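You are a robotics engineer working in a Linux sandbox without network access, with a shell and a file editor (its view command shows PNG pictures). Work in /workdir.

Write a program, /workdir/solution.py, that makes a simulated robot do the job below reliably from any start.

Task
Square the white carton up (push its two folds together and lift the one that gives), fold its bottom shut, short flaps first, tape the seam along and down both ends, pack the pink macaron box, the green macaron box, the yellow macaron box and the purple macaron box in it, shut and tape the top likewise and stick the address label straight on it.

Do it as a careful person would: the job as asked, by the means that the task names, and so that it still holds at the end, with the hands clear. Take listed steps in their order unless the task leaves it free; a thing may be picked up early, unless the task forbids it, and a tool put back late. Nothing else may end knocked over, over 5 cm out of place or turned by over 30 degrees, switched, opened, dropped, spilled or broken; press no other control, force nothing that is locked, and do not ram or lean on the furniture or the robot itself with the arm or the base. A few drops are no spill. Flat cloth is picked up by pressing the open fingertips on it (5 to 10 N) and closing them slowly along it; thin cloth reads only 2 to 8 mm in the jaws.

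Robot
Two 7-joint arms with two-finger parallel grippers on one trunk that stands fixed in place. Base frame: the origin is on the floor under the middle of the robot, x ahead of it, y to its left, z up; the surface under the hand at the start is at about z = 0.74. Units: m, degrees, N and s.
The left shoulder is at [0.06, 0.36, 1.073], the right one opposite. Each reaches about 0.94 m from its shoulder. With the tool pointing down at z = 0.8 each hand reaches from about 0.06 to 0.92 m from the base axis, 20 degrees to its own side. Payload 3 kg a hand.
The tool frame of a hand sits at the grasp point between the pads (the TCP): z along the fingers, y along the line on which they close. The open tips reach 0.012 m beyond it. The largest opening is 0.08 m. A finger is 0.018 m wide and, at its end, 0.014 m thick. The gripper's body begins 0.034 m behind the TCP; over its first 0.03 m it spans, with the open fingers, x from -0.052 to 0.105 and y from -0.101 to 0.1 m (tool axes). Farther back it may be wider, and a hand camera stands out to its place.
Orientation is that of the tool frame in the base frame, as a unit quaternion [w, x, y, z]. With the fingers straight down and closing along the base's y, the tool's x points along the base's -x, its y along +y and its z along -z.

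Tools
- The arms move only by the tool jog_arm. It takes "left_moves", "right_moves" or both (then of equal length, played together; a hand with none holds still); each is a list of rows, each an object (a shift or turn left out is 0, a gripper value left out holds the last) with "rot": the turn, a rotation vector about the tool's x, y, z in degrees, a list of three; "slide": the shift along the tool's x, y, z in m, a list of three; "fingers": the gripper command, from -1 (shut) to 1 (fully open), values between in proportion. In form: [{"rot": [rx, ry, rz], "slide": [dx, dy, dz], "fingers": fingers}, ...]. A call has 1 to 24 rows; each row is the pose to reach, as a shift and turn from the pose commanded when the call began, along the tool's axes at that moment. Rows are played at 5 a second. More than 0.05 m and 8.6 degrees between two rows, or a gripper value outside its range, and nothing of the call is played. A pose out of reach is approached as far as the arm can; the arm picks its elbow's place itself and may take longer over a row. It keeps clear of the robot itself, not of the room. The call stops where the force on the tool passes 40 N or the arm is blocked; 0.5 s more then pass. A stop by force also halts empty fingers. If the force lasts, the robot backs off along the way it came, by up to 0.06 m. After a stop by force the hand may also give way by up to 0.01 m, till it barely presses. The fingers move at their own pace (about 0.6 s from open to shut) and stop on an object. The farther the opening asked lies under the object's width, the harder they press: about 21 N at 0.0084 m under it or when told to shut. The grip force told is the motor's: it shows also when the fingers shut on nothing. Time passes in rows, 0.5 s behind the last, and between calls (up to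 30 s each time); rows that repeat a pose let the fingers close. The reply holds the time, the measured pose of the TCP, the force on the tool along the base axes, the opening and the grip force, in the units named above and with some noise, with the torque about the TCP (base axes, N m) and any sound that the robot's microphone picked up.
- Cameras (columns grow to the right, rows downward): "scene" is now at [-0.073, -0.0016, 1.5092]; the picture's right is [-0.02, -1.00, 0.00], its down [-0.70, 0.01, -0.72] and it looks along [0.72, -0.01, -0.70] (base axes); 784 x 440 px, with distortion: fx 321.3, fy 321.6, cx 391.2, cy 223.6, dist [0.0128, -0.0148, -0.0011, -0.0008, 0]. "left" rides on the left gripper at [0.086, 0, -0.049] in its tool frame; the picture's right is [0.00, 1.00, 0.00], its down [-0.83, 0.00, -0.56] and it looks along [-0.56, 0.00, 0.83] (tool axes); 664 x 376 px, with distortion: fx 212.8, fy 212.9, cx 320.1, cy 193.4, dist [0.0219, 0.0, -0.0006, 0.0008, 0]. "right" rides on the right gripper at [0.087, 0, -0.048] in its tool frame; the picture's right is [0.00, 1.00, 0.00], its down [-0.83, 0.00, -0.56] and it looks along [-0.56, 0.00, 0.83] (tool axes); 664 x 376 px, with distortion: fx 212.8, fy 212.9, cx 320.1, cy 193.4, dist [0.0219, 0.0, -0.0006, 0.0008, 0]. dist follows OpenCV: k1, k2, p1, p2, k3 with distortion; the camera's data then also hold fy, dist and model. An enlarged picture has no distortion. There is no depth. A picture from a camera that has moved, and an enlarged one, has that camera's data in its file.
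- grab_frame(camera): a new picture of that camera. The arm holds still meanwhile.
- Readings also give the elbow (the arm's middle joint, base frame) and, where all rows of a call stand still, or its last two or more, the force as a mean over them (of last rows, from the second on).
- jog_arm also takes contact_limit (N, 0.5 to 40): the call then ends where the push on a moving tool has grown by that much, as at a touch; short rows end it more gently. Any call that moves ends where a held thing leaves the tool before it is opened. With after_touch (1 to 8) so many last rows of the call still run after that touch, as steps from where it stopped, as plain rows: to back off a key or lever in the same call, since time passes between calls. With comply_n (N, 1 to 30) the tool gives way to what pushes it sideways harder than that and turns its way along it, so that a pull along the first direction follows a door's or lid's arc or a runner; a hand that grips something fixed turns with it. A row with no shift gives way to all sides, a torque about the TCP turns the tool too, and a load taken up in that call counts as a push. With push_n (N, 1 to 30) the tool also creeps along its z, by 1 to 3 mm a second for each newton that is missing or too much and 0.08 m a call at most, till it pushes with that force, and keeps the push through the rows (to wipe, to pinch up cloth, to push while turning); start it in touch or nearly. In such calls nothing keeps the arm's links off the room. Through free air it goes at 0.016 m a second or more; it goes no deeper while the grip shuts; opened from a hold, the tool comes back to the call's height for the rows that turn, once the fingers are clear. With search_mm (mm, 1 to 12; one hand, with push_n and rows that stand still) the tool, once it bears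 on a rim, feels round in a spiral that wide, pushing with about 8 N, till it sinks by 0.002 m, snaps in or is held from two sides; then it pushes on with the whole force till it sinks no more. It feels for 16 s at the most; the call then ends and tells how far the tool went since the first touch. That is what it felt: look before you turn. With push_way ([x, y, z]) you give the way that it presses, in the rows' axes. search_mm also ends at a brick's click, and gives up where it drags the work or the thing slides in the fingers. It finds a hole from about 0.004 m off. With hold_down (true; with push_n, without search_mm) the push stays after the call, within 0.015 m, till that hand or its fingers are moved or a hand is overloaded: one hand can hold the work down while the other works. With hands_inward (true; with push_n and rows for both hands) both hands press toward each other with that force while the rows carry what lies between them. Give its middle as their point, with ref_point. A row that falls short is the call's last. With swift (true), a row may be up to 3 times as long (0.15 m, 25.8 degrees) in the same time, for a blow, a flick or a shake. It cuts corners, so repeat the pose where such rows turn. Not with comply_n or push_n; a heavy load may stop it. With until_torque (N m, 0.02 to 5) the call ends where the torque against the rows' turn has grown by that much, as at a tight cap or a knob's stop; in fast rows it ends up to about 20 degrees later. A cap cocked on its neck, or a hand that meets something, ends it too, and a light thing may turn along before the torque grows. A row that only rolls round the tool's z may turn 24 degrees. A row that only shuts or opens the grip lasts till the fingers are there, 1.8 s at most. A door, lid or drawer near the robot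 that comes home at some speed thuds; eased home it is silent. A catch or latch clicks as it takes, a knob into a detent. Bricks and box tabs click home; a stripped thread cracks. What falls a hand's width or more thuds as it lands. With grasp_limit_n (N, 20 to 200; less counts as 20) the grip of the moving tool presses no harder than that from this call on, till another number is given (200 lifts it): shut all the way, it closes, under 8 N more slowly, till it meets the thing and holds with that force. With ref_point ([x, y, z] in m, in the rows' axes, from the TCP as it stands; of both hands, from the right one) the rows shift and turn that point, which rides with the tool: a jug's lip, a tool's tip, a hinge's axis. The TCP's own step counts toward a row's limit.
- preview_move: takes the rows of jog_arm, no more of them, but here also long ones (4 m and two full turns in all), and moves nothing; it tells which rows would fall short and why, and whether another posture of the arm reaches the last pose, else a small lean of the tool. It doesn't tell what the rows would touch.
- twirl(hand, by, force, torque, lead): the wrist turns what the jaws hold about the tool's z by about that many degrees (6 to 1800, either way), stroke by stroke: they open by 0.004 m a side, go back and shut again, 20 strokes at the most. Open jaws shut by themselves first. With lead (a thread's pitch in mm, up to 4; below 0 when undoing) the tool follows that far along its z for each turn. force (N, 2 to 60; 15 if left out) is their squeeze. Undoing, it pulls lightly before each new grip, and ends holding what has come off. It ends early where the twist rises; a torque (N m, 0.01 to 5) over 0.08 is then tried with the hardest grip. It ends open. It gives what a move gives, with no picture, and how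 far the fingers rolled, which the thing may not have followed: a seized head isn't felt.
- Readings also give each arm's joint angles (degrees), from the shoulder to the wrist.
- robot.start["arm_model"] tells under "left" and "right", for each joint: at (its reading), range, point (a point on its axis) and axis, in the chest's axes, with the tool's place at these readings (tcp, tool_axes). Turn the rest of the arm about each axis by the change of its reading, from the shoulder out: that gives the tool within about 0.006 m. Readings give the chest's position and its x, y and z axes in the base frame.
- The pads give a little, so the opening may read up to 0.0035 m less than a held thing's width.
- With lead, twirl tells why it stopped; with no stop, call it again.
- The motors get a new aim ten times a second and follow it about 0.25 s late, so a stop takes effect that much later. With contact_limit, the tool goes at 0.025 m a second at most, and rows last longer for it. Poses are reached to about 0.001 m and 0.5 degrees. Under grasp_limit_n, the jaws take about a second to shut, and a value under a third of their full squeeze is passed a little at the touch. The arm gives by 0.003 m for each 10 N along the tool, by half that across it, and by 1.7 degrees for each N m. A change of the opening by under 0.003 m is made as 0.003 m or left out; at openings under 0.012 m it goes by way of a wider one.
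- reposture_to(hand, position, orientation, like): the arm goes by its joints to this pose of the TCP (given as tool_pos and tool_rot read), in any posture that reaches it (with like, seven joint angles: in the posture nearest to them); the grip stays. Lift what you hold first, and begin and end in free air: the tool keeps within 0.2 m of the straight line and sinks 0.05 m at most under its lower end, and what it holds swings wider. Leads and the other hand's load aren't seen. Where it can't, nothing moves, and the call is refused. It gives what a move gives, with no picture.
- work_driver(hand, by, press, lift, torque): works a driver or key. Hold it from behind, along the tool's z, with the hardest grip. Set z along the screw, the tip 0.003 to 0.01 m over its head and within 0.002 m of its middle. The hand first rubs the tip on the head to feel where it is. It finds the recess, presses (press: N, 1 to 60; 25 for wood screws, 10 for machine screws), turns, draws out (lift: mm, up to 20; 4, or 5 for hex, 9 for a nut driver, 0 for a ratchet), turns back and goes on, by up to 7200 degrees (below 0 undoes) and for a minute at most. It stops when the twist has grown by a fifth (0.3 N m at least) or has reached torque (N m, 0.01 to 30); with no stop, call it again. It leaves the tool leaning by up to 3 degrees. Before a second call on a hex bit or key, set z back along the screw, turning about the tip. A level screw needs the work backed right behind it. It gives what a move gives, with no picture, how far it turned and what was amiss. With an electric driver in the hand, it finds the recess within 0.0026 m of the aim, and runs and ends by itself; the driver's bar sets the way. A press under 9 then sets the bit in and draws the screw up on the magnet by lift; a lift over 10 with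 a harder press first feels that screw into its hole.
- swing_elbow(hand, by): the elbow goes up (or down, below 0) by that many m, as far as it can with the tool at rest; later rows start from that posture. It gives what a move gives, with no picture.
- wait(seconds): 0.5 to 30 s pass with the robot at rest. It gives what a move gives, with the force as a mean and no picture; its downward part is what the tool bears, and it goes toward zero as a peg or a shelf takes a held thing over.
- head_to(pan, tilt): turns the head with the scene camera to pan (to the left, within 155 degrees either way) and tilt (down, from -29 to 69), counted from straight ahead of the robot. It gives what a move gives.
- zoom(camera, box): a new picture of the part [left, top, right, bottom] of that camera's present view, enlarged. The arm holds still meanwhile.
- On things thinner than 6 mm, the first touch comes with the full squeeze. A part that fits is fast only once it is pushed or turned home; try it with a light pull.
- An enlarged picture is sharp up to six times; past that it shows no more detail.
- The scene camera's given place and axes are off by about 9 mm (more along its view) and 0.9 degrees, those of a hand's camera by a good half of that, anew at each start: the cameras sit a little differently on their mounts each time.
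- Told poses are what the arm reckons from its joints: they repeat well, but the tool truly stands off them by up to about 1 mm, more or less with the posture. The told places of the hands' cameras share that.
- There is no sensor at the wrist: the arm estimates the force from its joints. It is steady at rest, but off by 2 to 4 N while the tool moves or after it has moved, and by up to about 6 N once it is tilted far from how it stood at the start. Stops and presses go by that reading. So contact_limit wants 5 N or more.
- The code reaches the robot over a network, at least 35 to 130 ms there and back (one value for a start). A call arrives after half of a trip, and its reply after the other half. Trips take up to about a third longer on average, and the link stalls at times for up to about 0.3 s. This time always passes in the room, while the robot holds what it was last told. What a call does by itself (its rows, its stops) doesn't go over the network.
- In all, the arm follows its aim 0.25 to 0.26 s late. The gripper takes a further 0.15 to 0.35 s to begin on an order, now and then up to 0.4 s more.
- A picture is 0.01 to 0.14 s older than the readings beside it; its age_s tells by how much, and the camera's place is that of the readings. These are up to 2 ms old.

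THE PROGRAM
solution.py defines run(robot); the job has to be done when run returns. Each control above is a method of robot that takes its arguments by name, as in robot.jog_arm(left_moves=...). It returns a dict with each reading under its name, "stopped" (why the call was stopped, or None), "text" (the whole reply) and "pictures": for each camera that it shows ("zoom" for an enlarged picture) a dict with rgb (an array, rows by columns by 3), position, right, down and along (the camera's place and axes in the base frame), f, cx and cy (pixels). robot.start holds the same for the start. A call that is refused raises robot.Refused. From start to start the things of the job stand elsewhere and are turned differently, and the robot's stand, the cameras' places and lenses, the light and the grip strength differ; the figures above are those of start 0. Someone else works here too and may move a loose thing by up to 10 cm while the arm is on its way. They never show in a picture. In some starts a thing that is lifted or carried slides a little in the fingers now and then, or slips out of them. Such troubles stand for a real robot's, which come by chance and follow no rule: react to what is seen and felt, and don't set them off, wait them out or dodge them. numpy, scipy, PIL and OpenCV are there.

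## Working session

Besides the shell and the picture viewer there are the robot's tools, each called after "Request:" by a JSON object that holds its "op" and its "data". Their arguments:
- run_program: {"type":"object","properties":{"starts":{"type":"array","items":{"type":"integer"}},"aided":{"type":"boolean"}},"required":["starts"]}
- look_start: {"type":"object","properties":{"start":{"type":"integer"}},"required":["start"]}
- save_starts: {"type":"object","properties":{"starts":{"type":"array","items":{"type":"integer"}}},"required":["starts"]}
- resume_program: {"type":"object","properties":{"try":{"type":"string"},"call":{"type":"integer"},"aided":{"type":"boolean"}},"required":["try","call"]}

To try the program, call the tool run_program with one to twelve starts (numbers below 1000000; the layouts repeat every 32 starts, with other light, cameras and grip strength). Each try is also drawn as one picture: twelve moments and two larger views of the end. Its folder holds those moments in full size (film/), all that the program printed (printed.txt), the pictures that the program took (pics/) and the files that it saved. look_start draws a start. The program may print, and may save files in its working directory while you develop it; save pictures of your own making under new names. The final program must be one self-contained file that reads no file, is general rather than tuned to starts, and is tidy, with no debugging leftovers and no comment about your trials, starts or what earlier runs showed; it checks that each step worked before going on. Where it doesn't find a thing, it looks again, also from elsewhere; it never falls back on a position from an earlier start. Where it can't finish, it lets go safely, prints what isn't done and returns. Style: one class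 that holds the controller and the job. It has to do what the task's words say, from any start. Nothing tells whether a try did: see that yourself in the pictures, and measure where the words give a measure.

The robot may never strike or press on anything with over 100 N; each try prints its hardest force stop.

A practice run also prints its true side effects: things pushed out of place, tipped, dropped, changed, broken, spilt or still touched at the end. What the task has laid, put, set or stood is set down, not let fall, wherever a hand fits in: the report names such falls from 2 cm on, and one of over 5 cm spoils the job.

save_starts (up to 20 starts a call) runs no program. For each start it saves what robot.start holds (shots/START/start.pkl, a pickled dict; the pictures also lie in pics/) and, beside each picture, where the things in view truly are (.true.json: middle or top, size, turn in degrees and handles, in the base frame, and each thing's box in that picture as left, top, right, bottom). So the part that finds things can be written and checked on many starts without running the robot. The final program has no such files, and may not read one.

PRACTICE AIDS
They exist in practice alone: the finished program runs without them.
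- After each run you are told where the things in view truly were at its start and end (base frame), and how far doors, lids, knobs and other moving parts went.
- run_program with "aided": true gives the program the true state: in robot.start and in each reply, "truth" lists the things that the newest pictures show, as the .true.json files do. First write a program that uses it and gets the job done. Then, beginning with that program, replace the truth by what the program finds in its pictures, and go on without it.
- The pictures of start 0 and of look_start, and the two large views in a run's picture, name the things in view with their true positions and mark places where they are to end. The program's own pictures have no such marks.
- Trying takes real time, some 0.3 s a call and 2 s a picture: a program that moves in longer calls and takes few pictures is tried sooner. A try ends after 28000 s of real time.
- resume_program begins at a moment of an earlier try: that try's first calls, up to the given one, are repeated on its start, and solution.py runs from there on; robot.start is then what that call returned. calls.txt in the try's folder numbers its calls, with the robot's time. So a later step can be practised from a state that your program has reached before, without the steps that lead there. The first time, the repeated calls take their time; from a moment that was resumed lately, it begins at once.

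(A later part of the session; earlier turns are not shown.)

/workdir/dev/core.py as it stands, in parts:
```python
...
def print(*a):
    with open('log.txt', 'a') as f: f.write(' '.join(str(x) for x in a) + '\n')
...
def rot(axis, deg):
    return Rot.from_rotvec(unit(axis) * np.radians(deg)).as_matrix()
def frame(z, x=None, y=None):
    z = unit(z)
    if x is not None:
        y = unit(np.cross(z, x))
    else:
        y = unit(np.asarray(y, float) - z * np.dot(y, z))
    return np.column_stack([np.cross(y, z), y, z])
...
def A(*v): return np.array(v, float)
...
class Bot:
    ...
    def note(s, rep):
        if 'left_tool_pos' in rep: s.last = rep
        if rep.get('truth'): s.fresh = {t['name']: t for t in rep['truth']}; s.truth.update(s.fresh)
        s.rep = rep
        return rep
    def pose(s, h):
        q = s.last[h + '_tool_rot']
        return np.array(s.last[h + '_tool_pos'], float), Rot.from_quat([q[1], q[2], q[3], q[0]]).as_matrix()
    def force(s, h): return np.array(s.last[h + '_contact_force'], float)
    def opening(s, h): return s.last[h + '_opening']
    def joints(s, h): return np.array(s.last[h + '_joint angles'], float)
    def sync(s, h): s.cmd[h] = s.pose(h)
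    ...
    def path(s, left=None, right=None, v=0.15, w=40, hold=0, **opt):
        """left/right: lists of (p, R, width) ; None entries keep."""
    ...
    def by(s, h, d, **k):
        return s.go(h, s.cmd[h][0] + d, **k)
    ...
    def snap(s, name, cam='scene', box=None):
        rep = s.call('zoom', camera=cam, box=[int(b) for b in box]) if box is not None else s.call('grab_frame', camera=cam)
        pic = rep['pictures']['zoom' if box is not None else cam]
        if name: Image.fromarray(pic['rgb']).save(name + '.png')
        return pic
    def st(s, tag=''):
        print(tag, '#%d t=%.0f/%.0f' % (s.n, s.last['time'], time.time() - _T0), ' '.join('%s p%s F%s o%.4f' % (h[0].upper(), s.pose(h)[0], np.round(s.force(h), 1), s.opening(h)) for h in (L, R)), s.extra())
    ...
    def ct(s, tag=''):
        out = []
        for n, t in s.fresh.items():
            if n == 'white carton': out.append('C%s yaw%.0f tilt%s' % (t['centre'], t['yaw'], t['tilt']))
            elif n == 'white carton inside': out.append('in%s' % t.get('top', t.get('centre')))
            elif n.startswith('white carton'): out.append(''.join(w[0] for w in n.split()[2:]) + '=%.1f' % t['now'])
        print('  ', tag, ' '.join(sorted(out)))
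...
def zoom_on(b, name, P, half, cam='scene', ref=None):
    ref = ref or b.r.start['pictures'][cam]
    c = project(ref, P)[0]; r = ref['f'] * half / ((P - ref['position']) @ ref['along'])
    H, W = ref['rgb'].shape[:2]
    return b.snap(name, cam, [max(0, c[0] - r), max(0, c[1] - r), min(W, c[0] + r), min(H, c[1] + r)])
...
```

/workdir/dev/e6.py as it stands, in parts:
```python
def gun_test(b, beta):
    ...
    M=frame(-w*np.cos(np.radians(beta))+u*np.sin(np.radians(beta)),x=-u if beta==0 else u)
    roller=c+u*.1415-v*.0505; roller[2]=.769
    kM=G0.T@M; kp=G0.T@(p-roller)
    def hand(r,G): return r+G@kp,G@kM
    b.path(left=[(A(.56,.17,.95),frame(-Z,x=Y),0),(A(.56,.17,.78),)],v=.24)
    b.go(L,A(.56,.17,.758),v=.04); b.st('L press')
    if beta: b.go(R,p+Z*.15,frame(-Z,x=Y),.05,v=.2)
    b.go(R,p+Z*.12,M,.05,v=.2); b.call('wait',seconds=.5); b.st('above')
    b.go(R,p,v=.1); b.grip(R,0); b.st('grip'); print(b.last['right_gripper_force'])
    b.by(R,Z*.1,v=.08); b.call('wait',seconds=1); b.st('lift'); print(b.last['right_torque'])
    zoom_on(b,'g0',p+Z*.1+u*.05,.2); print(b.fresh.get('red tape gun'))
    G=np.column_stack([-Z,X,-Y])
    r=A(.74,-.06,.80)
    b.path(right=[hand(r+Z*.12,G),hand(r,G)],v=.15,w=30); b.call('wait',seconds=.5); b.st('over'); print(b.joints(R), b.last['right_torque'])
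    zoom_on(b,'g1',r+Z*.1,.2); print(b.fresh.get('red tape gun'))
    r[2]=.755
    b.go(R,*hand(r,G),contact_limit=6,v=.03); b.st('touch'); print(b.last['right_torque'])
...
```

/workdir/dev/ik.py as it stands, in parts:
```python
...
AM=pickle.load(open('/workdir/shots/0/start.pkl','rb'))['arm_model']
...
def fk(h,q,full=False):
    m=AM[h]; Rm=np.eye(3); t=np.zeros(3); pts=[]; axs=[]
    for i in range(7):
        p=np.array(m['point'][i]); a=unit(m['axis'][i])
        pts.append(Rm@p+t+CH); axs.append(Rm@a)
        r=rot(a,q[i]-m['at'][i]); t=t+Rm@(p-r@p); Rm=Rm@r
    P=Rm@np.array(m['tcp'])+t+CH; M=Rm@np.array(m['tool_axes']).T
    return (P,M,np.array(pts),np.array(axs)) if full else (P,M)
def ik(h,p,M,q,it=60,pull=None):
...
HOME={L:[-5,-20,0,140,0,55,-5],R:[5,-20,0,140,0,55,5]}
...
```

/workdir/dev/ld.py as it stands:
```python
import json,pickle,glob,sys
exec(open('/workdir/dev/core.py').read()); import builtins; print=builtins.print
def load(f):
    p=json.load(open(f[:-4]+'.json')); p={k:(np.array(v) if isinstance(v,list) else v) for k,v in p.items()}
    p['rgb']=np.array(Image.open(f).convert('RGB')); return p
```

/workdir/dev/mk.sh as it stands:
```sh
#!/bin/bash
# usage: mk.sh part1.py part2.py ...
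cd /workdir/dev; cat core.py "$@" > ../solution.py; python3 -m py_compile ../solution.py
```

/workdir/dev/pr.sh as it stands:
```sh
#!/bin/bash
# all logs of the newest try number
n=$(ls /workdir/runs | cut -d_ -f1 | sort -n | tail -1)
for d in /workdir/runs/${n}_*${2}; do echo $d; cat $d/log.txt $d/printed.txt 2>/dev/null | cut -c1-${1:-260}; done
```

View /workdir/pics/m.png

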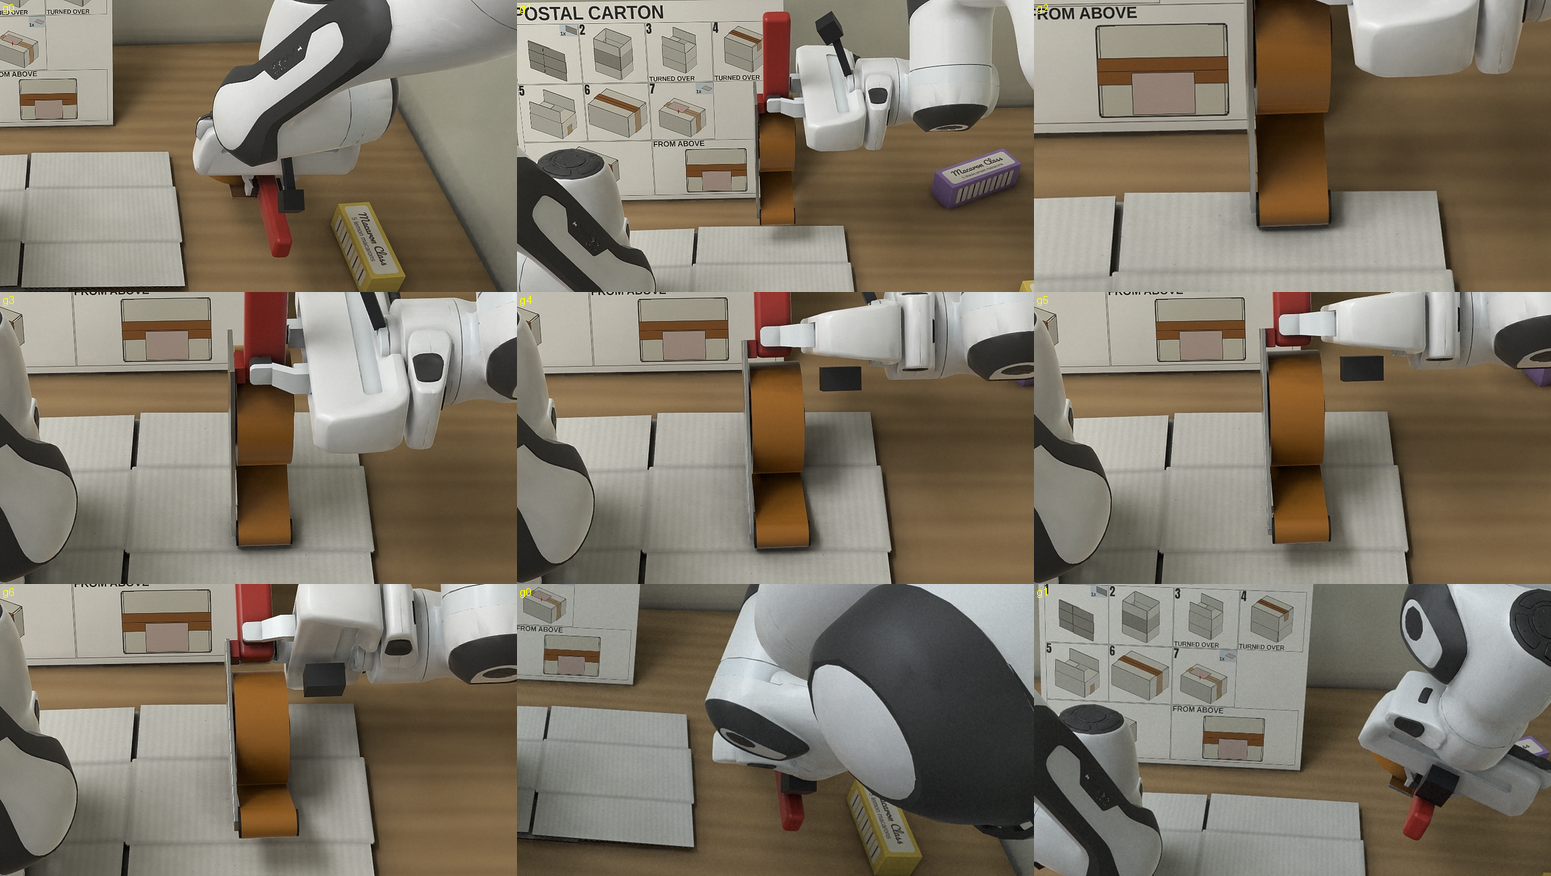

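View /workdir/runs/011_start12/film.png

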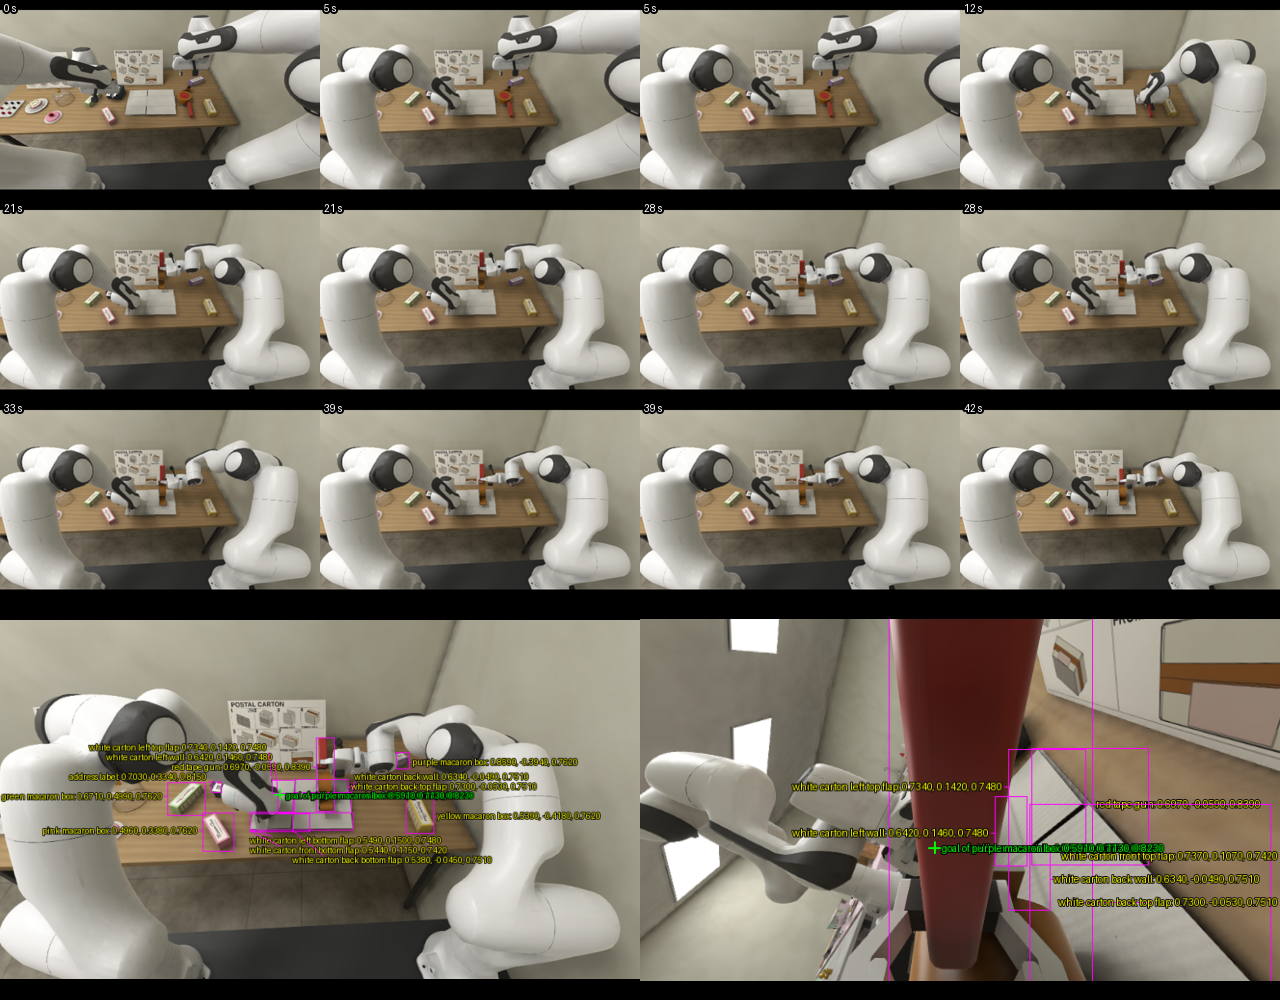

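View /workdir/runs/011_start76/film.png

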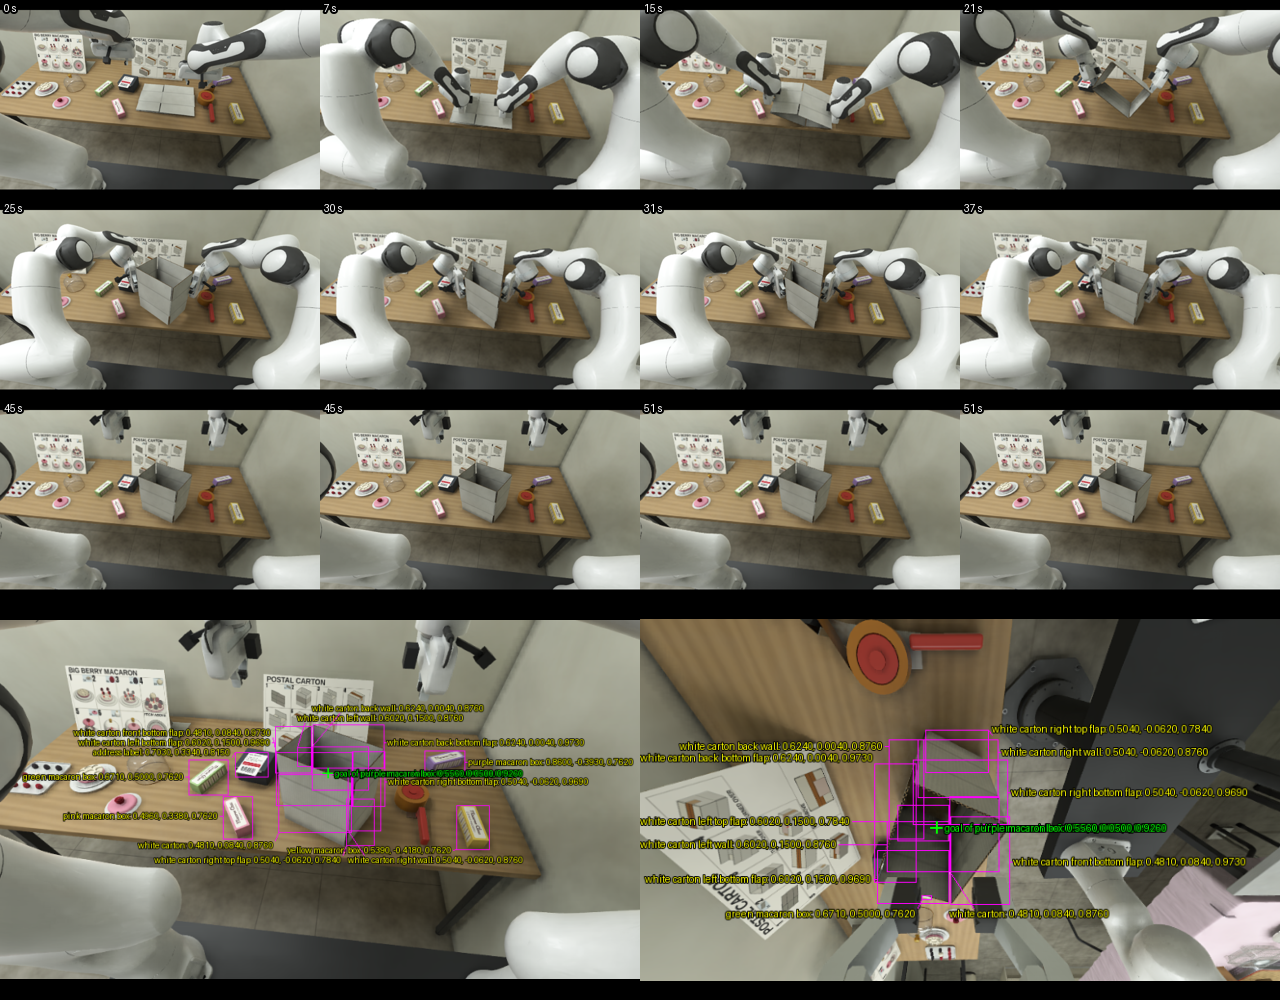

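```bash
cd /workdir
cd dev; cat > e7.py <<'EOF'
FL=.0818
def carton(b):
    T=b.truth; i=T['white carton inside']; c=np.array(i['top']); c[2]=0
    l,r=T.get('white carton left wall'),T.get('white carton right wall')
    e=rot(Z,i['yaw'])@X
    return c,(e if e@A(1,.5,0)>0 else -e)
def push_pose(c,o,d,zh,phi,side,tilt,r=.06,half=.009):
    """finger (tool y along hinge, camera outward) on the flap's outer (side=+1) or inner (-1) face; phi>0 inward"""
    f=np.radians(phi); u=-o*np.sin(f)+Z*np.cos(f); N=(o*np.cos(f)+Z*np.sin(f))*side
    t=np.radians(tilt); M=frame(-Z*np.cos(t)-o*np.sin(t),x=o)
    H=c+o*d+Z*zh
    if side*(phi+tilt)>=0: return H+u*r+N*.002-M@A(-side*half,0,.012),M
    return H+u*FL+N*.002-M@A(-side*half,0,.012-(FL-r)),M
def run(robot):
    b = Bot(robot); b.ct()
    c,e=carton(b); c=A(.553,.044,0); n=np.cross(Z,e); print(c,e)
    def pin(c,e,z,g):
        n=np.cross(Z,e)
        return (c+e*.1168+Z*z,rot(n,8)@frame(-Z,x=n),g),(c-e*.1168+Z*z,rot(n,-8)@frame(-Z,x=-n),g)
    def pin(c,e,z,g):
        n=np.cross(Z,e)
        return (c+e*.1168+Z*z,frame(-Z,x=n),g),(c-e*.1168+Z*z,frame(-Z,x=-n),g)
    def do(ws,**k): return b.path(left=[w[0] for w in ws],right=[w[1] for w in ws],**k)
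    do([pin(c,e,1.06,.06),pin(c,e,.99,.06)],v=.2); do([pin(c,e,.99,0)]); b.st('pinch'); b.ct()
    a0=np.degrees(np.arctan2(e[1],e[0])); c2=A(.58,.04,0)
    do([pin(c+(c2-c)*k/6,rot(Z,a0+(15-a0)*k/6)@X,.993,0) for k in range(1,7)]+[pin(c2,rot(Z,15)@X,.99,0)],v=.1,w=25); b.st('yaw'); b.ct(); print(b.joints(L),b.joints(R))
    c=c2; e=rot(Z,15)@X; n=np.cross(Z,e)
    do([pin(c,e,.99,.04)]); do([pin(c,e,1.07,.04)]); b.ct()
    def long(phi,side,tilt=0,dz=0,r=.06,g=.04):
        return [(p+Z*dz,M,g) for p,M in (push_pose(c,o,.0818,.9315,phi,side,tilt,r) for o in (n,-n))]
    def short(phi,side,tilt=0,dz=0,r=.06,g=.04):
        return [(p+Z*dz,M,g) for p,M in (push_pose(c,o,.1168,.928,phi,side,tilt,r) for o in (e,-e))]
    do([long(12,-1,15,.07),long(12,-1,15)],v=.15); b.st('in'); b.ct(); print(b.joints(L),b.joints(R))
    for ph in (-30,-60,-90):
        do([long(ph+15,-1,10),long(ph,-1,10)],v=.08); b.st('out%d'%ph); b.ct()
    do([long(p,-1,10) for p in (-75,-60,-45,-30)]+[long(-30,-1,10,.1)],v=.08); b.st('rel'); b.ct()
    b.snap('a')
    do([short(-15,1,10,.1),short(-15,1,10)],v=.15); b.st('short'); b.ct(); print(b.joints(L),b.joints(R))
    for ph in (30,60,90):
        do([short(ph-15,1,15,r=.05),short(ph,1,15,r=.05)],v=.08); b.st('in%d'%ph); b.ct()
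    do([short(p,1,15,r=.05) for p in (70,50,30)],v=.08); b.st('rel'); b.ct()
    do([short(p,1,15,r=.045) for p in (50,70,90,105,120)],v=.08); b.st('in120'); b.ct()
    b.snap('b')
    do([short(90,1,15,r=.045),short(90,1,15,.15,r=.045)],v=.08); b.st('rel'); b.ct()
    do([long(-75,1,10,.15),long(-75,1,10)],v=.15); b.st('long'); b.ct()
    b.snap('c')
    do([long(p,1,10) for p in (-60,-45,-30,-15,0)],v=.08); b.st('0'); b.ct()
    for ph in (20,40,60,75,90):
        do([long(ph-8,1,10+ph/4,r=.05),long(ph,1,10+ph/4,r=.05)],v=.08); b.st('in%d'%ph); b.ct()
    b.snap('d')
    do([long(90,1,32,.1,r=.05)],v=.08); b.st('rel'); b.ct()
    b.snap('e'); b.ct()
EOF
./mk.sh e7.py; tail -3 ../runs/011_start76/calls.txt | cut -c1-200
```

```text
26 45.1 s jog_arm
27 45.2 s grab_frame
28 51.0 s wait
```

Request:
{"op": "resume_program", "data": {"try": "011_start76", "call": 27, "aided": true}}

```text
start 76: the program ran to its end; ended at 93 s after 30 calls; force stops 8, the hardest at 54 N; side effects: none; picture: runs/012_start76/film.png
truly, at the start (base frame, m): white carton middle [0.64, 0.111, 0.742], turned -92.0 degrees; pink macaron box middle [0.496, 0.338, 0.762], turned 35.0 degrees; white carton inside top [0.59, 0.113, 0.823], turned -92.0 degrees; green macaron box middle [0.671, 0.5, 0.762], turned 156.0 degrees; yellow macaron box middle [0.539, -0.418, 0.762], turned -178.0 degrees; purple macaron box middle [0.86, -0.393, 0.762], turned -66.0 degrees; address label middle [0.703, 0.334, 0.815], turned -100.0 degrees; white carton right bottom flap middle [0.54, -0.08, 0.745], turned to -0.0 degrees (shut 90.0, open 0.0); white carton back bottom flap middle [0.538, -0.045, 0.751], turned to 0.0 degrees (shut 90.0, open 0.0); white carton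 back wall middle [0.634, -0.048, 0.751], turned to 178.0 degrees (shut 90.0, open 0.0); red tape gun middle [0.608, -0.247, 0.769], turned -2.0 degrees; white carton back top flap middle [0.73, -0.052, 0.751], turned to 0.0 degrees (shut 90.0, open 0.0); white carton front bottom flap middle [0.543, 0.115, 0.742], turned to 0.0 degrees (shut 90.0, open 0.0); label feeder middle [0.729, 0.329, 0.777], turned -100.0 degrees; white carton left bottom flap middle [0.549, 0.15, 0.748], turned to 0.0 degrees (shut 90.0, open 0.0); white carton left wall middle [0.641, 0.146, 0.748], turned to 2.0 degrees (shut 90.0, open 0.0)
truly, at the end (base frame, m): white carton middle [0.59, -0.008, 0.876], turned -124.0 degrees; pink macaron box middle [0.496, 0.338, 0.762], turned 35.0 degrees; white carton inside top [0.658, -0.054, 0.926], turned -124.0 degrees; green macaron box middle [0.671, 0.5, 0.762], turned 156.0 degrees; yellow macaron box middle [0.539, -0.418, 0.762], turned -178.0 degrees; purple macaron box middle [0.86, -0.393, 0.762], turned -66.0 degrees; address label middle [0.703, 0.334, 0.815], turned -100.0 degrees; white carton front bottom flap middle [0.573, 0.003, 0.967], turned to -30.3 degrees (shut 90.0, open 0.0); white carton left bottom flap middle [0.703, 0.016, 0.961], turned to 36.4 degrees (shut 90.0, open 0.0); white carton right bottom flap middle [0.608, -0.133, 0.953], turned to 52.7 degrees (shut 90.0, open 0.0); white carton back bottom flap middle [0.718, -0.117, 0.972], turned to -5.0 degrees (shut 90.0, open 0.0); white carton left wall middle [0.718, 0.035, 0.876], turned to 83.6 degrees (shut 90.0, open 0.0); white carton right wall middle [0.587, -0.158, 0.876], turned to 83.6 degrees (shut 90.0, open 0.0); white carton back wall middle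 [0.715, -0.115, 0.876], turned to 96.4 degrees (shut 90.0, open 0.0); white carton front top flap middle [0.591, -0.009, 0.78], turned to 1.4 degrees (shut 90.0, open 0.0); white carton left top flap middle [0.718, 0.034, 0.784], turned to 1.2 degrees (shut 90.0, open 0.0)
truly, parts that move: white carton right bottom flap turns from 90 (shut) to 0 (open) degrees: -0 at the start, -0.9 to 102.7 on the way, 52.7 at the end; white carton back bottom flap turns from 90 (shut) to 0 (open) degrees: 0 at the start, -13.7 to 0 on the way, -5 at the end; white carton back wall turns from 90 (shut) to 0 (open) degrees: 178 at the start, 60.3 to 178 on the way, 96.4 at the end; white carton back top flap turns from 90 (shut) to 0 (open) degrees: 0 at the start, -9.9 to 0.3 on the way, -6.3 at the end; white carton front bottom flap turns from 90 (shut) to 0 (open) degrees: 0 at the start, -52.2 to 0.1 on the way, -30.3 at the end; white carton left bottom flap turns from 90 (shut) to 0 (open) degrees: 0 at the start, -1 to 71 on the way, 36.4 at the end; white carton left wall turns from 90 (shut) to 0 (open) degrees: 2 at the start, 2 to 119.7 on the way, 83.6 at the end; white carton left top flap turns from 90 (shut) to 0 (open) degrees: 0 at the start, 0 to 1.4 on the way, 1.2 at the end
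```

```bash
cd /workdir; dev/pr.sh 220
```

```text
/workdir/runs/012_start76
    C[0.481, 0.084, 0.876] yaw-114 tilt90 bbf=-0.0 bw=94.9 fbf=0.1 in[0.556, 0.05, 0.926] lbf=0.0 ltf=0.0 lw=85.1 rbf=-0.0 rtf=0.1 rw=85.1
[0.553 0.044 0.   ] [ 0.4067  0.9135 -0.    ]
pinch #2 t=50/93 L p[0.5996 0.1498 0.991 ] F[-2.  -0.8  0.9] o0.0032 R p[ 0.5046 -0.0615  0.99  ] F[ 0.1  3.9 -0.1] o0.0032 
    C[0.494, 0.069, 0.876] yaw-106 tilt90 bbf=-0.0 bw=98.4 fbf=0.1 in[0.573, 0.047, 0.926] lbf=-0.7 ltf=0.0 lw=81.6 rbf=-0.6 rtf=0.1 rw=81.6
yaw #3 t=54/106 L p[0.692 0.07  0.991] F[-2.7 -0.9  0.4] o0.0032 R p[0.4672 0.0101 0.9903] F[ 2.2  0.3 -1.9] o0.0032 
    C[0.563, 0.101, 0.877] yaw-156 tilt90 bbf=-0.0 bw=98.7 fbf=0.1 in[0.595, 0.026, 0.926] lbf=-1.0 ltf=0.0 lw=81.3 rbf=-0.6 rtf=0.1 rw=81.3
[ -6.5  37.   40.3  86.5 -25.2  66.2 -36.4] [  6.9   7.2  36.  123.9  -5.6  50.4 -58.6]
    C[0.565, 0.101, 0.876] yaw-156 tilt90 bbf=-0.0 bw=99.0 fbf=0.1 in[0.598, 0.026, 0.926] lbf=-0.5 ltf=0.0 lw=81.0 rbf=-0.9 rtf=0.1 rw=81.0
   STOP: stopped in row 3 (left hand): the force on the tool passed its limit at 40 N (the readings are from 
in #6 t=58/113 L p[0.6755 0.0754 1.0717] F[ 3.1  2.9 -0.3] o0.0400 R p[0.4859 0.0071 1.0705] F[0.6 0.8 0.1] o0.0403 
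    C[0.565, 0.101, 0.876] yaw-156 tilt90 bbf=-0.0 bw=99.0 fbf=0.1 in[0.598, 0.026, 0.926] lbf=-0.5 ltf=0.0 lw=81.0 rbf=-0.9 rtf=0.1 rw=81.0
[-19.8  34.5  57.8  87.5 -29.   72.6 -33.2] [  5.6   2.3  35.  116.6   1.1  60.4 -65.5]
   STOP: stopped in row 3 (left hand): the force on the tool passed its limit at 46 N (the readings are from 
out-30 #7 t=59/115 L p[0.671  0.0887 1.0629] F[2.1 1.4 0.2] o0.0400 R p[0.4891 0.0086 1.0609] F[-1.1  0.5  0.2] o0.0403 
    C[0.565, 0.101, 0.876] yaw-156 tilt90 bbf=-0.0 bw=99.0 fbf=0.1 in[0.598, 0.026, 0.926] lbf=-0.5 ltf=0.0 lw=81.0 rbf=-0.9 rtf=0.1 rw=81.0
   STOP: stopped in row 3 (left hand): the force on the tool passed its limit at 40 N (the readings are from 
out-60 #8 t=60/117 L p[0.6664 0.0984 1.0559] F[4.  0.9 1.3] o0.0400 R p[0.49   0.0079 1.0526] F[-1.9  1.5 -1. ] o0.0403 
    C[0.565, 0.101, 0.876] yaw-156 tilt90 bbf=-0.0 bw=99.0 fbf=0.1 in[0.598, 0.026, 0.926] lbf=-0.5 ltf=0.0 lw=81.0 rbf=-0.9 rtf=0.1 rw=81.0
   STOP: stopped in row 13 (right hand): the force on the tool passed its limit at 46 N (the readings are fro
out-90 #9 t=63/123 L p[0.546  0.1713 0.9547] F[ 1.4  2.3 -1.5] o0.0400 R p[ 0.62   -0.0932  0.9784] F[-2.8  0.1  4.2] o0.0403 
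    C[0.562, 0.034, 0.88] yaw-146 tilt92 bbf=-7.6 btf=-9.9 bw=108.0 fbf=-35.3 ftf=-0.8 in[0.608, -0.035, 0.927] lbf=-0.5 lw=72.0 rbf=-0.9 rw=72.0
rel #10 t=66/128 L p[0.554  0.1397 1.0978] F[0.3 2.7 1.1] o0.0400 R p[ 0.6078 -0.0589  1.0949] F[ 0.   0.1 -0.4] o0.0403 
    C[0.562, 0.046, 0.876] yaw-147 tilt90 bbf=-4.3 btf=-8.2 bw=108.1 fbf=-35.3 ftf=-0.8 in[0.607, -0.023, 0.926] lbf=-0.5 lw=71.9 rbf=-0.9 rw=71.9
short #12 t=70/134 L p[0.7224 0.0773 0.995 ] F[0.2 0.6 0. ] o0.0400 R p[0.4364 0.0021 0.9953] F[0.  0.1 0. ] o0.0403 
    C[0.562, 0.046, 0.876] yaw-147 tilt90 bbf=-4.3 bw=108.1 fbf=-35.3 in[0.607, -0.023, 0.926] lbf=-0.5 ltf=1.4 lw=71.9 rbf=-0.9 rtf=-0.1 rw=71.9
[ -12.2   58.1   61.5   64.4  -40.5   88.1 -124.7] [  4.2  -2.8  40.5 135.5  -3.7  38.7  32.1]
in30 #13 t=72/137 L p[0.6828 0.0693 0.9827] F[4.4 1.5 3.5] o0.0403 R p[0.4761 0.0121 0.9824] F[-5.1 -2.   3.4] o0.0403 
    C[0.581, 0.051, 0.876] yaw-148 tilt90 bbf=-4.3 bw=112.8 fbf=-32.8 in[0.624, -0.019, 0.926] lbf=25.6 ltf=1.4 lw=67.2 rbf=15.9 rtf=-0.1 rw=67.2
in60 #14 t=72/140 L p[0.6651 0.0627 0.9666] F[6.5 1.4 7.6] o0.0400 R p[0.4936 0.0187 0.9702] F[-7.3 -0.5 18.4] o0.0406 
    C[0.581, 0.051, 0.876] yaw-148 tilt90 bbf=-13.7 bw=107.1 fbf=-34.6 ftf=-0.6 in[0.624, -0.018, 0.926] lbf=56.2 ltf=1.4 lw=72.9 rbf=43.5 rw=72.9
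   STOP: stopped in row 2 (right hand): the force on the tool passed its limit at 45 N (the readings are from
in90 #15 t=74/143 L p[0.6615 0.0603 0.9568] F[0.2 1.6 3.5] o0.0400 R p[0.4981 0.0237 0.9594] F[-2.5  1.6  6.3] o0.0403 
    C[0.587, 0.042, 0.876] yaw-148 tilt90 bbf=-5.2 bw=103.3 fbf=-47.5 ftf=-4.6 in[0.63, -0.027, 0.926] lbf=71.0 ltf=1.3 lw=76.7 rbf=29.9 rw=76.7
rel #16 t=76/147 L p[0.6816 0.0672 0.9794] F[ 0.5  0.4 -0.7] o0.0400 R p[0.4783 0.0124 0.9786] F[1.1 2.2 0.1] o0.0400 
    C[0.585, 0.04, 0.876] yaw-146 tilt90 bbf=-5.0 bw=104.2 fbf=-35.7 ftf=-1.4 in[0.63, -0.028, 0.926] lbf=36.1 ltf=1.3 lw=75.8 rbf=23.4 rw=75.8
   STOP: stopped in row 5 (right hand): the force on the tool passed its limit at 54 N (the readings are from
in120 #17 t=78/150 L p[0.6665 0.0629 0.9571] F[1.9 0.7 2.6] o0.0400 R p[0.4966 0.0189 0.96  ] F[-1.6  3.1  7.2] o0.0403 
    C[0.587, 0.041, 0.876] yaw-147 tilt90 bbf=-5.4 bw=106.2 fbf=-47.2 ftf=-1.5 in[0.632, -0.027, 0.926] lbf=67.5 ltf=1.3 lw=73.8 rbf=25.6 rw=73.8
   STOP: stopped in row 3 (right hand): the force on the tool passed its limit at 43 N (the readings are from
rel #19 t=79/155 L p[0.6669 0.063  0.9563] F[0.8 0.9 3.3] o0.0400 R p[0.4975 0.0208 0.9603] F[-1.7  1.9  7.4] o0.0394 
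    C[0.586, 0.041, 0.876] yaw-147 tilt90 bbf=-5.0 bw=105.6 fbf=-47.2 ftf=-1.1 in[0.631, -0.027, 0.926] lbf=68.1 ltf=1.3 lw=74.4 rtf=-0.1 rw=74.4
long #20 t=83/162 L p[0.5376 0.2032 0.9384] F[1.7 2.1 0. ] o0.0400 R p[ 0.6245 -0.1229  0.9372] F[1.5 0.4 3.4] o0.0389 
    C[0.61, -0.046, 0.89] yaw-125 tilt90 bbf=-5.0 btf=-6.3 bw=92.5 fbf=-29.2 ftf=3.0 in[0.673, -0.099, 0.94] lbf=36.1 lw=87.5 rtf=1.5 rw=87.5
0 #22 t=86/167 L p[0.5558 0.1317 1.0007] F[ 2.   2.3 -0.4] o0.0400 R p[ 0.6047 -0.0529  0.9976] F[ 0.2  1.6 -1.6] o0.0391 
    C[0.597, -0.02, 0.876] yaw-118 tilt90 bbf=-4.9 bw=96.2 fbf=-29.2 ftf=1.3 in[0.67, -0.058, 0.926] lbf=36.1 lw=83.8 rbf=53.8 rtf=1.3 rw=83.8
in20 #23 t=87/168 L p[0.5602 0.1158 0.9863] F[0.6 2.6 0.2] o0.0400 R p[ 0.6006 -0.037   0.9847] F[0.3 0.6 0.8] o0.0391 
    C[0.597, -0.02, 0.876] yaw-118 tilt90 bbf=-4.9 bw=96.2 fbf=-29.5 ftf=1.3 in[0.669, -0.058, 0.926] lbf=36.1 lw=83.8 rbf=53.8 rtf=1.3 rw=83.8
in40 #24 t=88/170 L p[0.5642 0.101  0.9776] F[1.3 3.6 0.3] o0.0400 R p[ 0.5973 -0.0222  0.976 ] F[ 0.5 -0.1  0.4] o0.0389 
    C[0.59, -0.015, 0.876] yaw-119 tilt89 bbf=-4.9 bw=96.2 fbf=-33.0 ftf=1.3 in[0.661, -0.055, 0.928] lbf=36.1 ltf=1.2 lw=83.8 rbf=53.8 rw=83.8
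in60 #25 t=89/171 L p[0.5687 0.0969 0.9637] F[ 1.7 15.7  4.1] o0.0406 R p[ 0.5965 -0.0166  0.9665] F[  0.5 -11.3  12.9] o0.0394 
    C[0.595, -0.018, 0.876] yaw-125 tilt87 bbf=-5.0 bw=93.6 fbf=-41.8 ftf=1.6 in[0.659, -0.064, 0.93] lbf=36.0 ltf=1.2 lw=86.4 rbf=61.1 rw=86.4
   SHORT right 0.0154 0.7 [-18.3  29.9  49.7 111.8   8.7  42.1 -84.4] 
in75 #26 t=90/173 L p[0.5693 0.0931 0.9512] F[-2.7 20.3  1.4] o0.0403 R p[ 0.5982 -0.0174  0.9611] F[ -0.2 -24.1  27.4] o0.0397 
    C[0.597, -0.02, 0.876] yaw-126 tilt90 bbf=-5.0 bw=92.6 fbf=-52.2 ftf=3.5 in[0.663, -0.067, 0.926] lbf=36.8 ltf=1.2 lw=87.3 rbf=66.2 rw=87.4
   STOP: stopped in row 2 (right hand): the force on the tool passed its limit at 50 N (the readings are from
in90 #27 t=91/174 L p[0.5701 0.0936 0.9499] F[2.4 1.4 0.9] o0.0400 R p[ 0.5991 -0.0168  0.9627] F[-0.3 -0.6  5.2] o0.0391 
    C[0.597, -0.018, 0.876] yaw-126 tilt89 bbf=-5.0 bw=93.2 fbf=-51.8 ftf=1.6 in[0.663, -0.065, 0.927] lbf=36.5 ltf=1.2 lw=86.8 rbf=66.4 rw=86.8
rel #29 t=93/178 L p[0.5685 0.084  1.0393] F[0.4 0.4 1.1] o0.0400 R p[ 0.5913 -0.0033  1.0363] F[ 0.3 -0.7 -0.7] o0.0391 
    C[0.59, -0.008, 0.876] yaw-124 tilt90 bbf=-5.0 bw=96.4 fbf=-30.3 ftf=1.4 in[0.658, -0.054, 0.926] lbf=36.4 ltf=1.2 lw=83.6 rbf=52.7 rw=83.6
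    C[0.59, -0.008, 0.876] yaw-124 tilt90 bbf=-5.0 bw=96.4 fbf=-30.3 ftf=1.4 in[0.658, -0.054, 0.926] lbf=36.4 ltf=1.2 lw=83.6 rbf=52.7 rw=83.6
```

```bash
cd /workdir/dev; python3 - <<'EOF'
import pickle
st=pickle.load(open('/workdir/shots/12/start.pkl','rb'))
print([k for k in st])
for h in ('left','right'):
    m=st['arm_model'][h]
    for k in m: print(h,k,m[k])
EOF
cat > dry.py <<'EOF'
"""offline dry run: python3 dry.py file.py  -> reach errors and arm-arm clearance for each call"""
import sys
exec(open('/workdir/dev/ik.py').read())
def spheres(h,q,g):
    P,M,pts,axs=fk(h,q,True)
    S=[(0,s*(g/2+.008),.003,.011) for s in (1,-1)]+[(0,s*(g/2+.014),-.02,.013) for s in (1,-1)]
    S+=[(0,y,z,.027) for y in (-.078,-.04,0,.04,.078) for z in (-.055,-.085)]
    S+=[(-.036,0,-.055,.021),(-.036,0,-.072,.021),(.091,0,-.063,.024),(.05,0,-.08,.012)]
    S+=[(0,0,z,.046) for z in (-.135,-.17,-.21,-.235)]+[(0,s*.07,-.13,.025) for s in (1,-1)]
    S=np.array(S); out=[np.c_[P+S[:,:3]@M.T,S[:,3]]]
    W=pts[5]+axs[5]*((P-pts[5])@axs[5]); E=pts[3]+axs[3]*((W-pts[3])@axs[3])
    out.append([np.r_[W+axs[5]*d,.055] for d in (-.04,0,.04)])
    out.append([np.r_[W+(E-W)*t,.065] for t in (.2,.4,.6,.8,1)])
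    return np.vstack(out)
class Fake:
    class Refused(Exception): pass
    def __init__(s,q=None):
        s.q=q or {h:np.array(HOME[h],float) for h in (L,R)}; s.g={L:.08,R:.08}; s.t=0; s.n=0
        s.start=pickle.load(open('/workdir/shots/12/start.pkl','rb')); s.start.update(s.read())
        d=json.load(open('/workdir/shots/12/pics/000_scene.true.json')); s.start['truth']=[d[k] for k in d if isinstance(d[k],list)][0]
    def read(s):
        r={'time':s.t,'stopped':None,'text':'','pictures':{**s.start['pictures'],'zoom':s.start['pictures']['scene']}}
        for h in (L,R):
            P,M=fk(h,s.q[h]); x=Rot.from_matrix(M).as_quat()
            r.update({h+'_tool_pos':P,h+'_tool_rot':[x[3],*x[:3]],h+'_contact_force':[0,0,0],h+'_torque':[0,0,0],h+'_opening':s.g[h],h+'_gripper_force':0,h+'_joint angles':np.round(s.q[h],1)})
        return r
    def jog_arm(s,left_moves=None,right_moves=None,**k):
        mv={h:m for h,m in ((L,left_moves),(R,right_moves)) if m}; p0={h:fk(h,s.q[h]) for h in mv}
        worst={h:0 for h in mv}; clear=(9,); low={L:9,R:9}; lim={h:(99,0) for h in mv}; s.n+=1
        for i in range(len(next(iter(mv.values())))):
            for h in mv:
                row=mv[h][i]; p,M=p0[h]
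                s.q[h],e,ea,_=ik(h,p+M@row['slide'],M@Rot.from_rotvec(np.radians(row['rot'])).as_matrix(),s.q[h],it=14)
                worst[h]=max(worst[h],e+ea/200)
                lo,hi=np.array(AM[h]['range']).T; m=np.minimum(s.q[h]-lo,hi-s.q[h]); lim[h]=min(lim[h],(round(m.min()),int(m.argmin())+1))
                if 'fingers' in row: s.g[h]=(row['fingers']+1)*.04
            a,b=spheres(L,s.q[L],s.g[L]),spheres(R,s.q[R],s.g[R])
            D=np.linalg.norm(a[:,None,:3]-b[None,:,:3],axis=2)-a[:,None,3]-b[None,:,3]
            clear=min(clear,(round(float(D.min()),3),i,*[int(x) for x in np.unravel_index(D.argmin(),D.shape)]))
            for h,x in ((L,a),(R,b)): low[h]=min(low[h],round(float((x[4:,2]-x[4:,3]).min()),3))
            s.t+=.2
        s.t+=.6
        bad=clear[0]<.012 or max(worst.values())>.003 or min(lim.values())[0]<6
        if bad or '-v' in sys.argv: builtins.print('   %s call %d clear %s'%('!!' if bad else '  ',s.n,clear),' '.join('%s err %.3f lim %s low %.3f q%s'%(h[0],worst[h],lim[h],low[h],np.round(s.q[h]).astype(int)) for h in mv))
        return s.read()
    def reposture_to(s,hand,position,orientation,like=None):
        o=orientation; s.q[hand],e,ea,_=ik(hand,np.array(position),Rot.from_quat([*o[1:],o[0]]).as_matrix(),like or HOME[hand],it=100)
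        builtins.print('   repost',hand,round(e,3),round(ea,1),np.round(s.q[hand])); return s.read()
    def __getattr__(s,n): return lambda **k: s.read()
if __name__=='__main__':
    import tempfile
    src=''.join(open(f).read() for f in sys.argv[1:] if f.endswith('.py')); os.chdir(tempfile.mkdtemp('_start%s'%os.environ.get('S',12)))
    Bot.ct=lambda s,tag='':None; Bot.st=lambda s,tag='':builtins.print(tag,'#%d'%s.r.n); Bot.snap=lambda s,*a,**k:s.r.start['pictures']['scene']
    exec(src); f=Fake(); run(f); builtins.print('sim time',round(f.t))
EOF
time python3 dry.py e7.py | cut -c1-220
```

```text
['stopped', 'text', 'time', 'left_tool_pos', 'left_tool_rot', 'left_contact_force', 'left_torque', 'left_opening', 'left_gripper_force', 'left_joint angles', 'left_elbow', 'right_tool_pos', 'right_tool_rot', 'right_contact_force', 'right_torque', 'right_opening', 'right_gripper_force', 'right_joint angles', 'right_elbow', 'chest position', 'chest axes', 'head pan, tilt', 'pictures', 'arm_model']
left at [3.71, -15.08, 4.66, 149.21, 1.73, 45.87, 7.06]
left range [[-164.0, 164.0], [-99.0, 99.0], [-164.0, 164.0], [6.0, 174.0], [-164.0, 164.0], [-33.0, 179.0], [-209.0, 119.0]]
left point [[0.06, 0.36, 0.0], [0.06, 0.36, 0.0], [-0.022, 0.3653, 0.3051], [0.0568, 0.3535, 0.3265], [0.3869, 0.3104, 0.1181], [0.3869, 0.3104, 0.1181], [0.4741, 0.2996, 0.011]]
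left axis [[0.0, 0.0, -1.0], [0.0646, 0.9979, 0.0], [0.2596, -0.0168, -0.9656], [0.1427, 0.9895, 0.0211], [-0.7119, 0.0878, 0.6968], [0.1218, 0.9926, -0.0006], [0.0008, 0.0005, 1.0]]
left slides [False, False, False, False, False, False, False]
left tcp [0.474, 0.2995, -0.089]
left tool_axes [[-1.0, -0.0012, 0.0008], [-0.0012, 1.0, -0.0005], [-0.0008, -0.0005, -1.0]]
right at [11.32, -7.26, 6.14, 125.63, 0.9, 61.61, 17.0]
right range [[-164.0, 164.0], [-99.0, 99.0], [-164.0, 164.0], [6.0, 174.0], [-164.0, 164.0], [-33.0, 179.0], [-209.0, 119.0]]
right point [[0.06, -0.36, 0.0], [0.06, -0.36, 0.0], [0.0209, -0.3678, 0.3135], [0.0989, -0.3432, 0.3238], [0.4591, -0.2319, 0.2137], [0.4591, -0.2319, 0.2137], [0.5432, -0.2061, 0.1066]]
right axis [[0.0, 0.0, 1.0], [-0.1962, 0.9806, 0.0], [-0.1238, -0.0248, 0.992], [-0.2991, 0.9541, -0.0135], [0.8412, 0.257, -0.4758], [-0.292, 0.9564, 0.0003], [-0.0005, 0.0001, -1.0]]
right slides [False, False, False, False, False, False, False]
right tcp [0.5432, -0.2061, 0.0066]
right tool_axes [[-1.0, 0.0003, 0.0005], [0.0003, 1.0, 0.0001], [-0.0005, 0.0001, -1.0]]
[0.553 0.044 0.   ] [ 0.0349  0.9994 -0.    ]
pinch #3
yaw #4
[  6.4  32.2  22.7  87.6 -13.4  63.  -42.9] [ 39.1   5.8   3.2 123.9  -0.4  50.3 -62.5]
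   !! call 7 clear (-0.013, 0, 4, 4) l err 0.000 lim (48, 4) low 1.017 q[ -4   6  30 126  13  40 -59] r err 0.000 lim (58, 4) low 1.017 q[ 31  17  -1 107  19  53 -86]
in #7
[ -3.8   5.5  30.1 126.1  13.3  40.  -58.5] [ 30.9  17.3  -0.9 106.9  18.5  53.2 -85.7]
out-30 #8
out-60 #9
out-90 #10
rel #11
short #12
[   2.3   45.1   30.4   66.9  -14.6   80.5 -135.4] [ 37.7  -2.2   6.9 135.8  -7.6  37.9  35.3]
in30 #13
in60 #14
in90 #15
rel #16
in120 #17
rel #18
long #19
0 #20
in20 #21
in40 #22
in60 #23
in75 #24
in90 #25
rel #26
sim time 49
real	0m2.521s
user	0m2.309s
sys	0m0.111s
```

```bash
cd /workdir/dev; cat > e8.py <<'EOF'
def run(robot):
    b = Bot(robot); b.st()
    b.by(R,A(0,-.10,.05),v=.08); b.st()
    zoom_on(b,'a',A(.66,-.08,.78),.15); print(list(b.fresh))
EOF
./mk.sh e8.py; tail -2 ../runs/011_start12/calls.txt
```

```text
26 41.5 s jog_arm
27 41.6 s zoom
```

Request:
{"op": "resume_program", "data": {"try": "011_start12", "call": 26, "aided": true}}

```text
start 12: the program crashed; ended at 44 s after 1 calls; force stops 0; side effects: pc carton left bottom is still touched; pc gun is still touched; picture: runs/013_start12/film.png
truly, at the start (base frame, m): white carton middle [0.64, 0.111, 0.742], turned -92.0 degrees; pink macaron box middle [0.496, 0.338, 0.762], turned 34.0 degrees; white carton inside top [0.59, 0.113, 0.823], turned -92.0 degrees; green macaron box middle [0.671, 0.499, 0.762], turned 156.0 degrees; yellow macaron box middle [0.539, -0.418, 0.762], turned -178.0 degrees; purple macaron box middle [0.859, -0.394, 0.762], turned -66.0 degrees; address label middle [0.703, 0.334, 0.815], turned -100.0 degrees; white carton left bottom flap middle [0.549, 0.15, 0.748], turned to 0.0 degrees (shut 90.0, open 0.0); white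 carton front bottom flap middle [0.543, 0.115, 0.742], turned to 0.0 degrees (shut 90.0, open 0.0); red tape gun middle [0.608, -0.247, 0.769], turned -2.0 degrees; white carton left wall middle [0.641, 0.146, 0.748], turned to 2.0 degrees (shut 90.0, open 0.0); label feeder middle [0.729, 0.329, 0.777], turned -100.0 degrees; white carton back bottom flap middle [0.538, -0.045, 0.751], turned to 0.0 degrees (shut 90.0, open 0.0); white carton back wall middle [0.634, -0.049, 0.751], turned to 178.0 degrees (shut 90.0, open 0.0); white carton left top flap middle [0.733, 0.143, 0.748], turned to 0.0 degrees (shut 90.0, open 0.0); white carton front top flap middle [0.736, 0.107, 0.742], turned to 0.0 degrees (shut 90.0, open 0.0)
truly, at the end (base frame, m): white carton middle [0.64, 0.111, 0.742], turned -92.0 degrees; pink macaron box middle [0.496, 0.338, 0.762], turned 34.0 degrees; white carton inside top [0.591, 0.113, 0.823], turned -92.0 degrees; green macaron box middle [0.671, 0.499, 0.762], turned 156.0 degrees; yellow macaron box middle [0.539, -0.418, 0.762], turned -178.0 degrees; purple macaron box middle [0.859, -0.394, 0.762], turned -66.0 degrees; address label middle [0.703, 0.334, 0.815], turned -100.0 degrees; white carton left bottom flap middle [0.549, 0.149, 0.748], turned to 0.4 degrees (shut 90.0, open 0.0); white carton front bottom flap middle [0.544, 0.115, 0.742], turned to 0.0 degrees (shut 90.0, open 0.0); red tape gun middle [0.697, -0.16, 0.889], turned -180.0 degrees; white carton left wall middle [0.642, 0.146, 0.748], turned to 2.0 degrees (shut 90.0, open 0.0); white carton left top flap middle [0.734, 0.142, 0.748], turned to 0.0 degrees (shut 90.0, open 0.0); white carton front top flap middle [0.737, 0.107, 0.742], turned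 to 0.0 degrees (shut 90.0, open 0.0); white carton right top flap middle [0.725, -0.088, 0.745], turned to -0.0 degrees (shut 90.0, open 0.0); white carton back top flap middle [0.73, -0.053, 0.751], turned to 0.4 degrees (shut 90.0, open 0.0); white carton back bottom flap middle [0.538, -0.045, 0.751], turned to 0.0 degrees (shut 90.0, open 0.0)
truly, parts that move: white carton left bottom flap turns from 90 (shut) to 0 (open) degrees: 0 at the start, 0 to 0.4 on the way, 0.4 at the end; white carton front bottom flap turns from 90 (shut) to 0 (open) degrees: 0 at the start, 0 to 0.1 on the way, 0 at the end; white carton left wall turns from 90 (shut) to 0 (open) degrees: 2 at the start, 2 to 2 on the way, 2 at the end; white carton back bottom flap turns from 90 (shut) to 0 (open) degrees: 0 at the start, 0 to 0 on the way, 0 at the end; white carton back wall turns from 90 (shut) to 0 (open) degrees: 178 at the start, 178 to 178 on the way, 178 at the end; white carton left top flap turns from 90 (shut) to 0 (open) degrees: 0 at the start, 0 to 0 on the way, 0 at the end; white carton front top flap turns from 90 (shut) to 0 (open) degrees: 0 at the start, 0 to 0 on the way, 0 at the end; white carton back top flap turns from 90 (shut) to 0 (open) degrees: 0 at the start, 0 to 0.5 on the way, 0.4 at the end
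Traceback (most recent call last):
  File "solution.py", line 158, in run
    zoom_on(b,'a',A(.66,-.08,.78),.15); print(list(b.fresh))
    ~~~~~~~^^^^^^^^^^^^^^^^^^^^^^^^^^^
  File "solution.py", line 143, in zoom_on
    ref = ref or b.r.start['pictures'][cam]
                 ~~~~~~~~~~~~~~~~~~~~~^^^^^
KeyError: 'scene'
```

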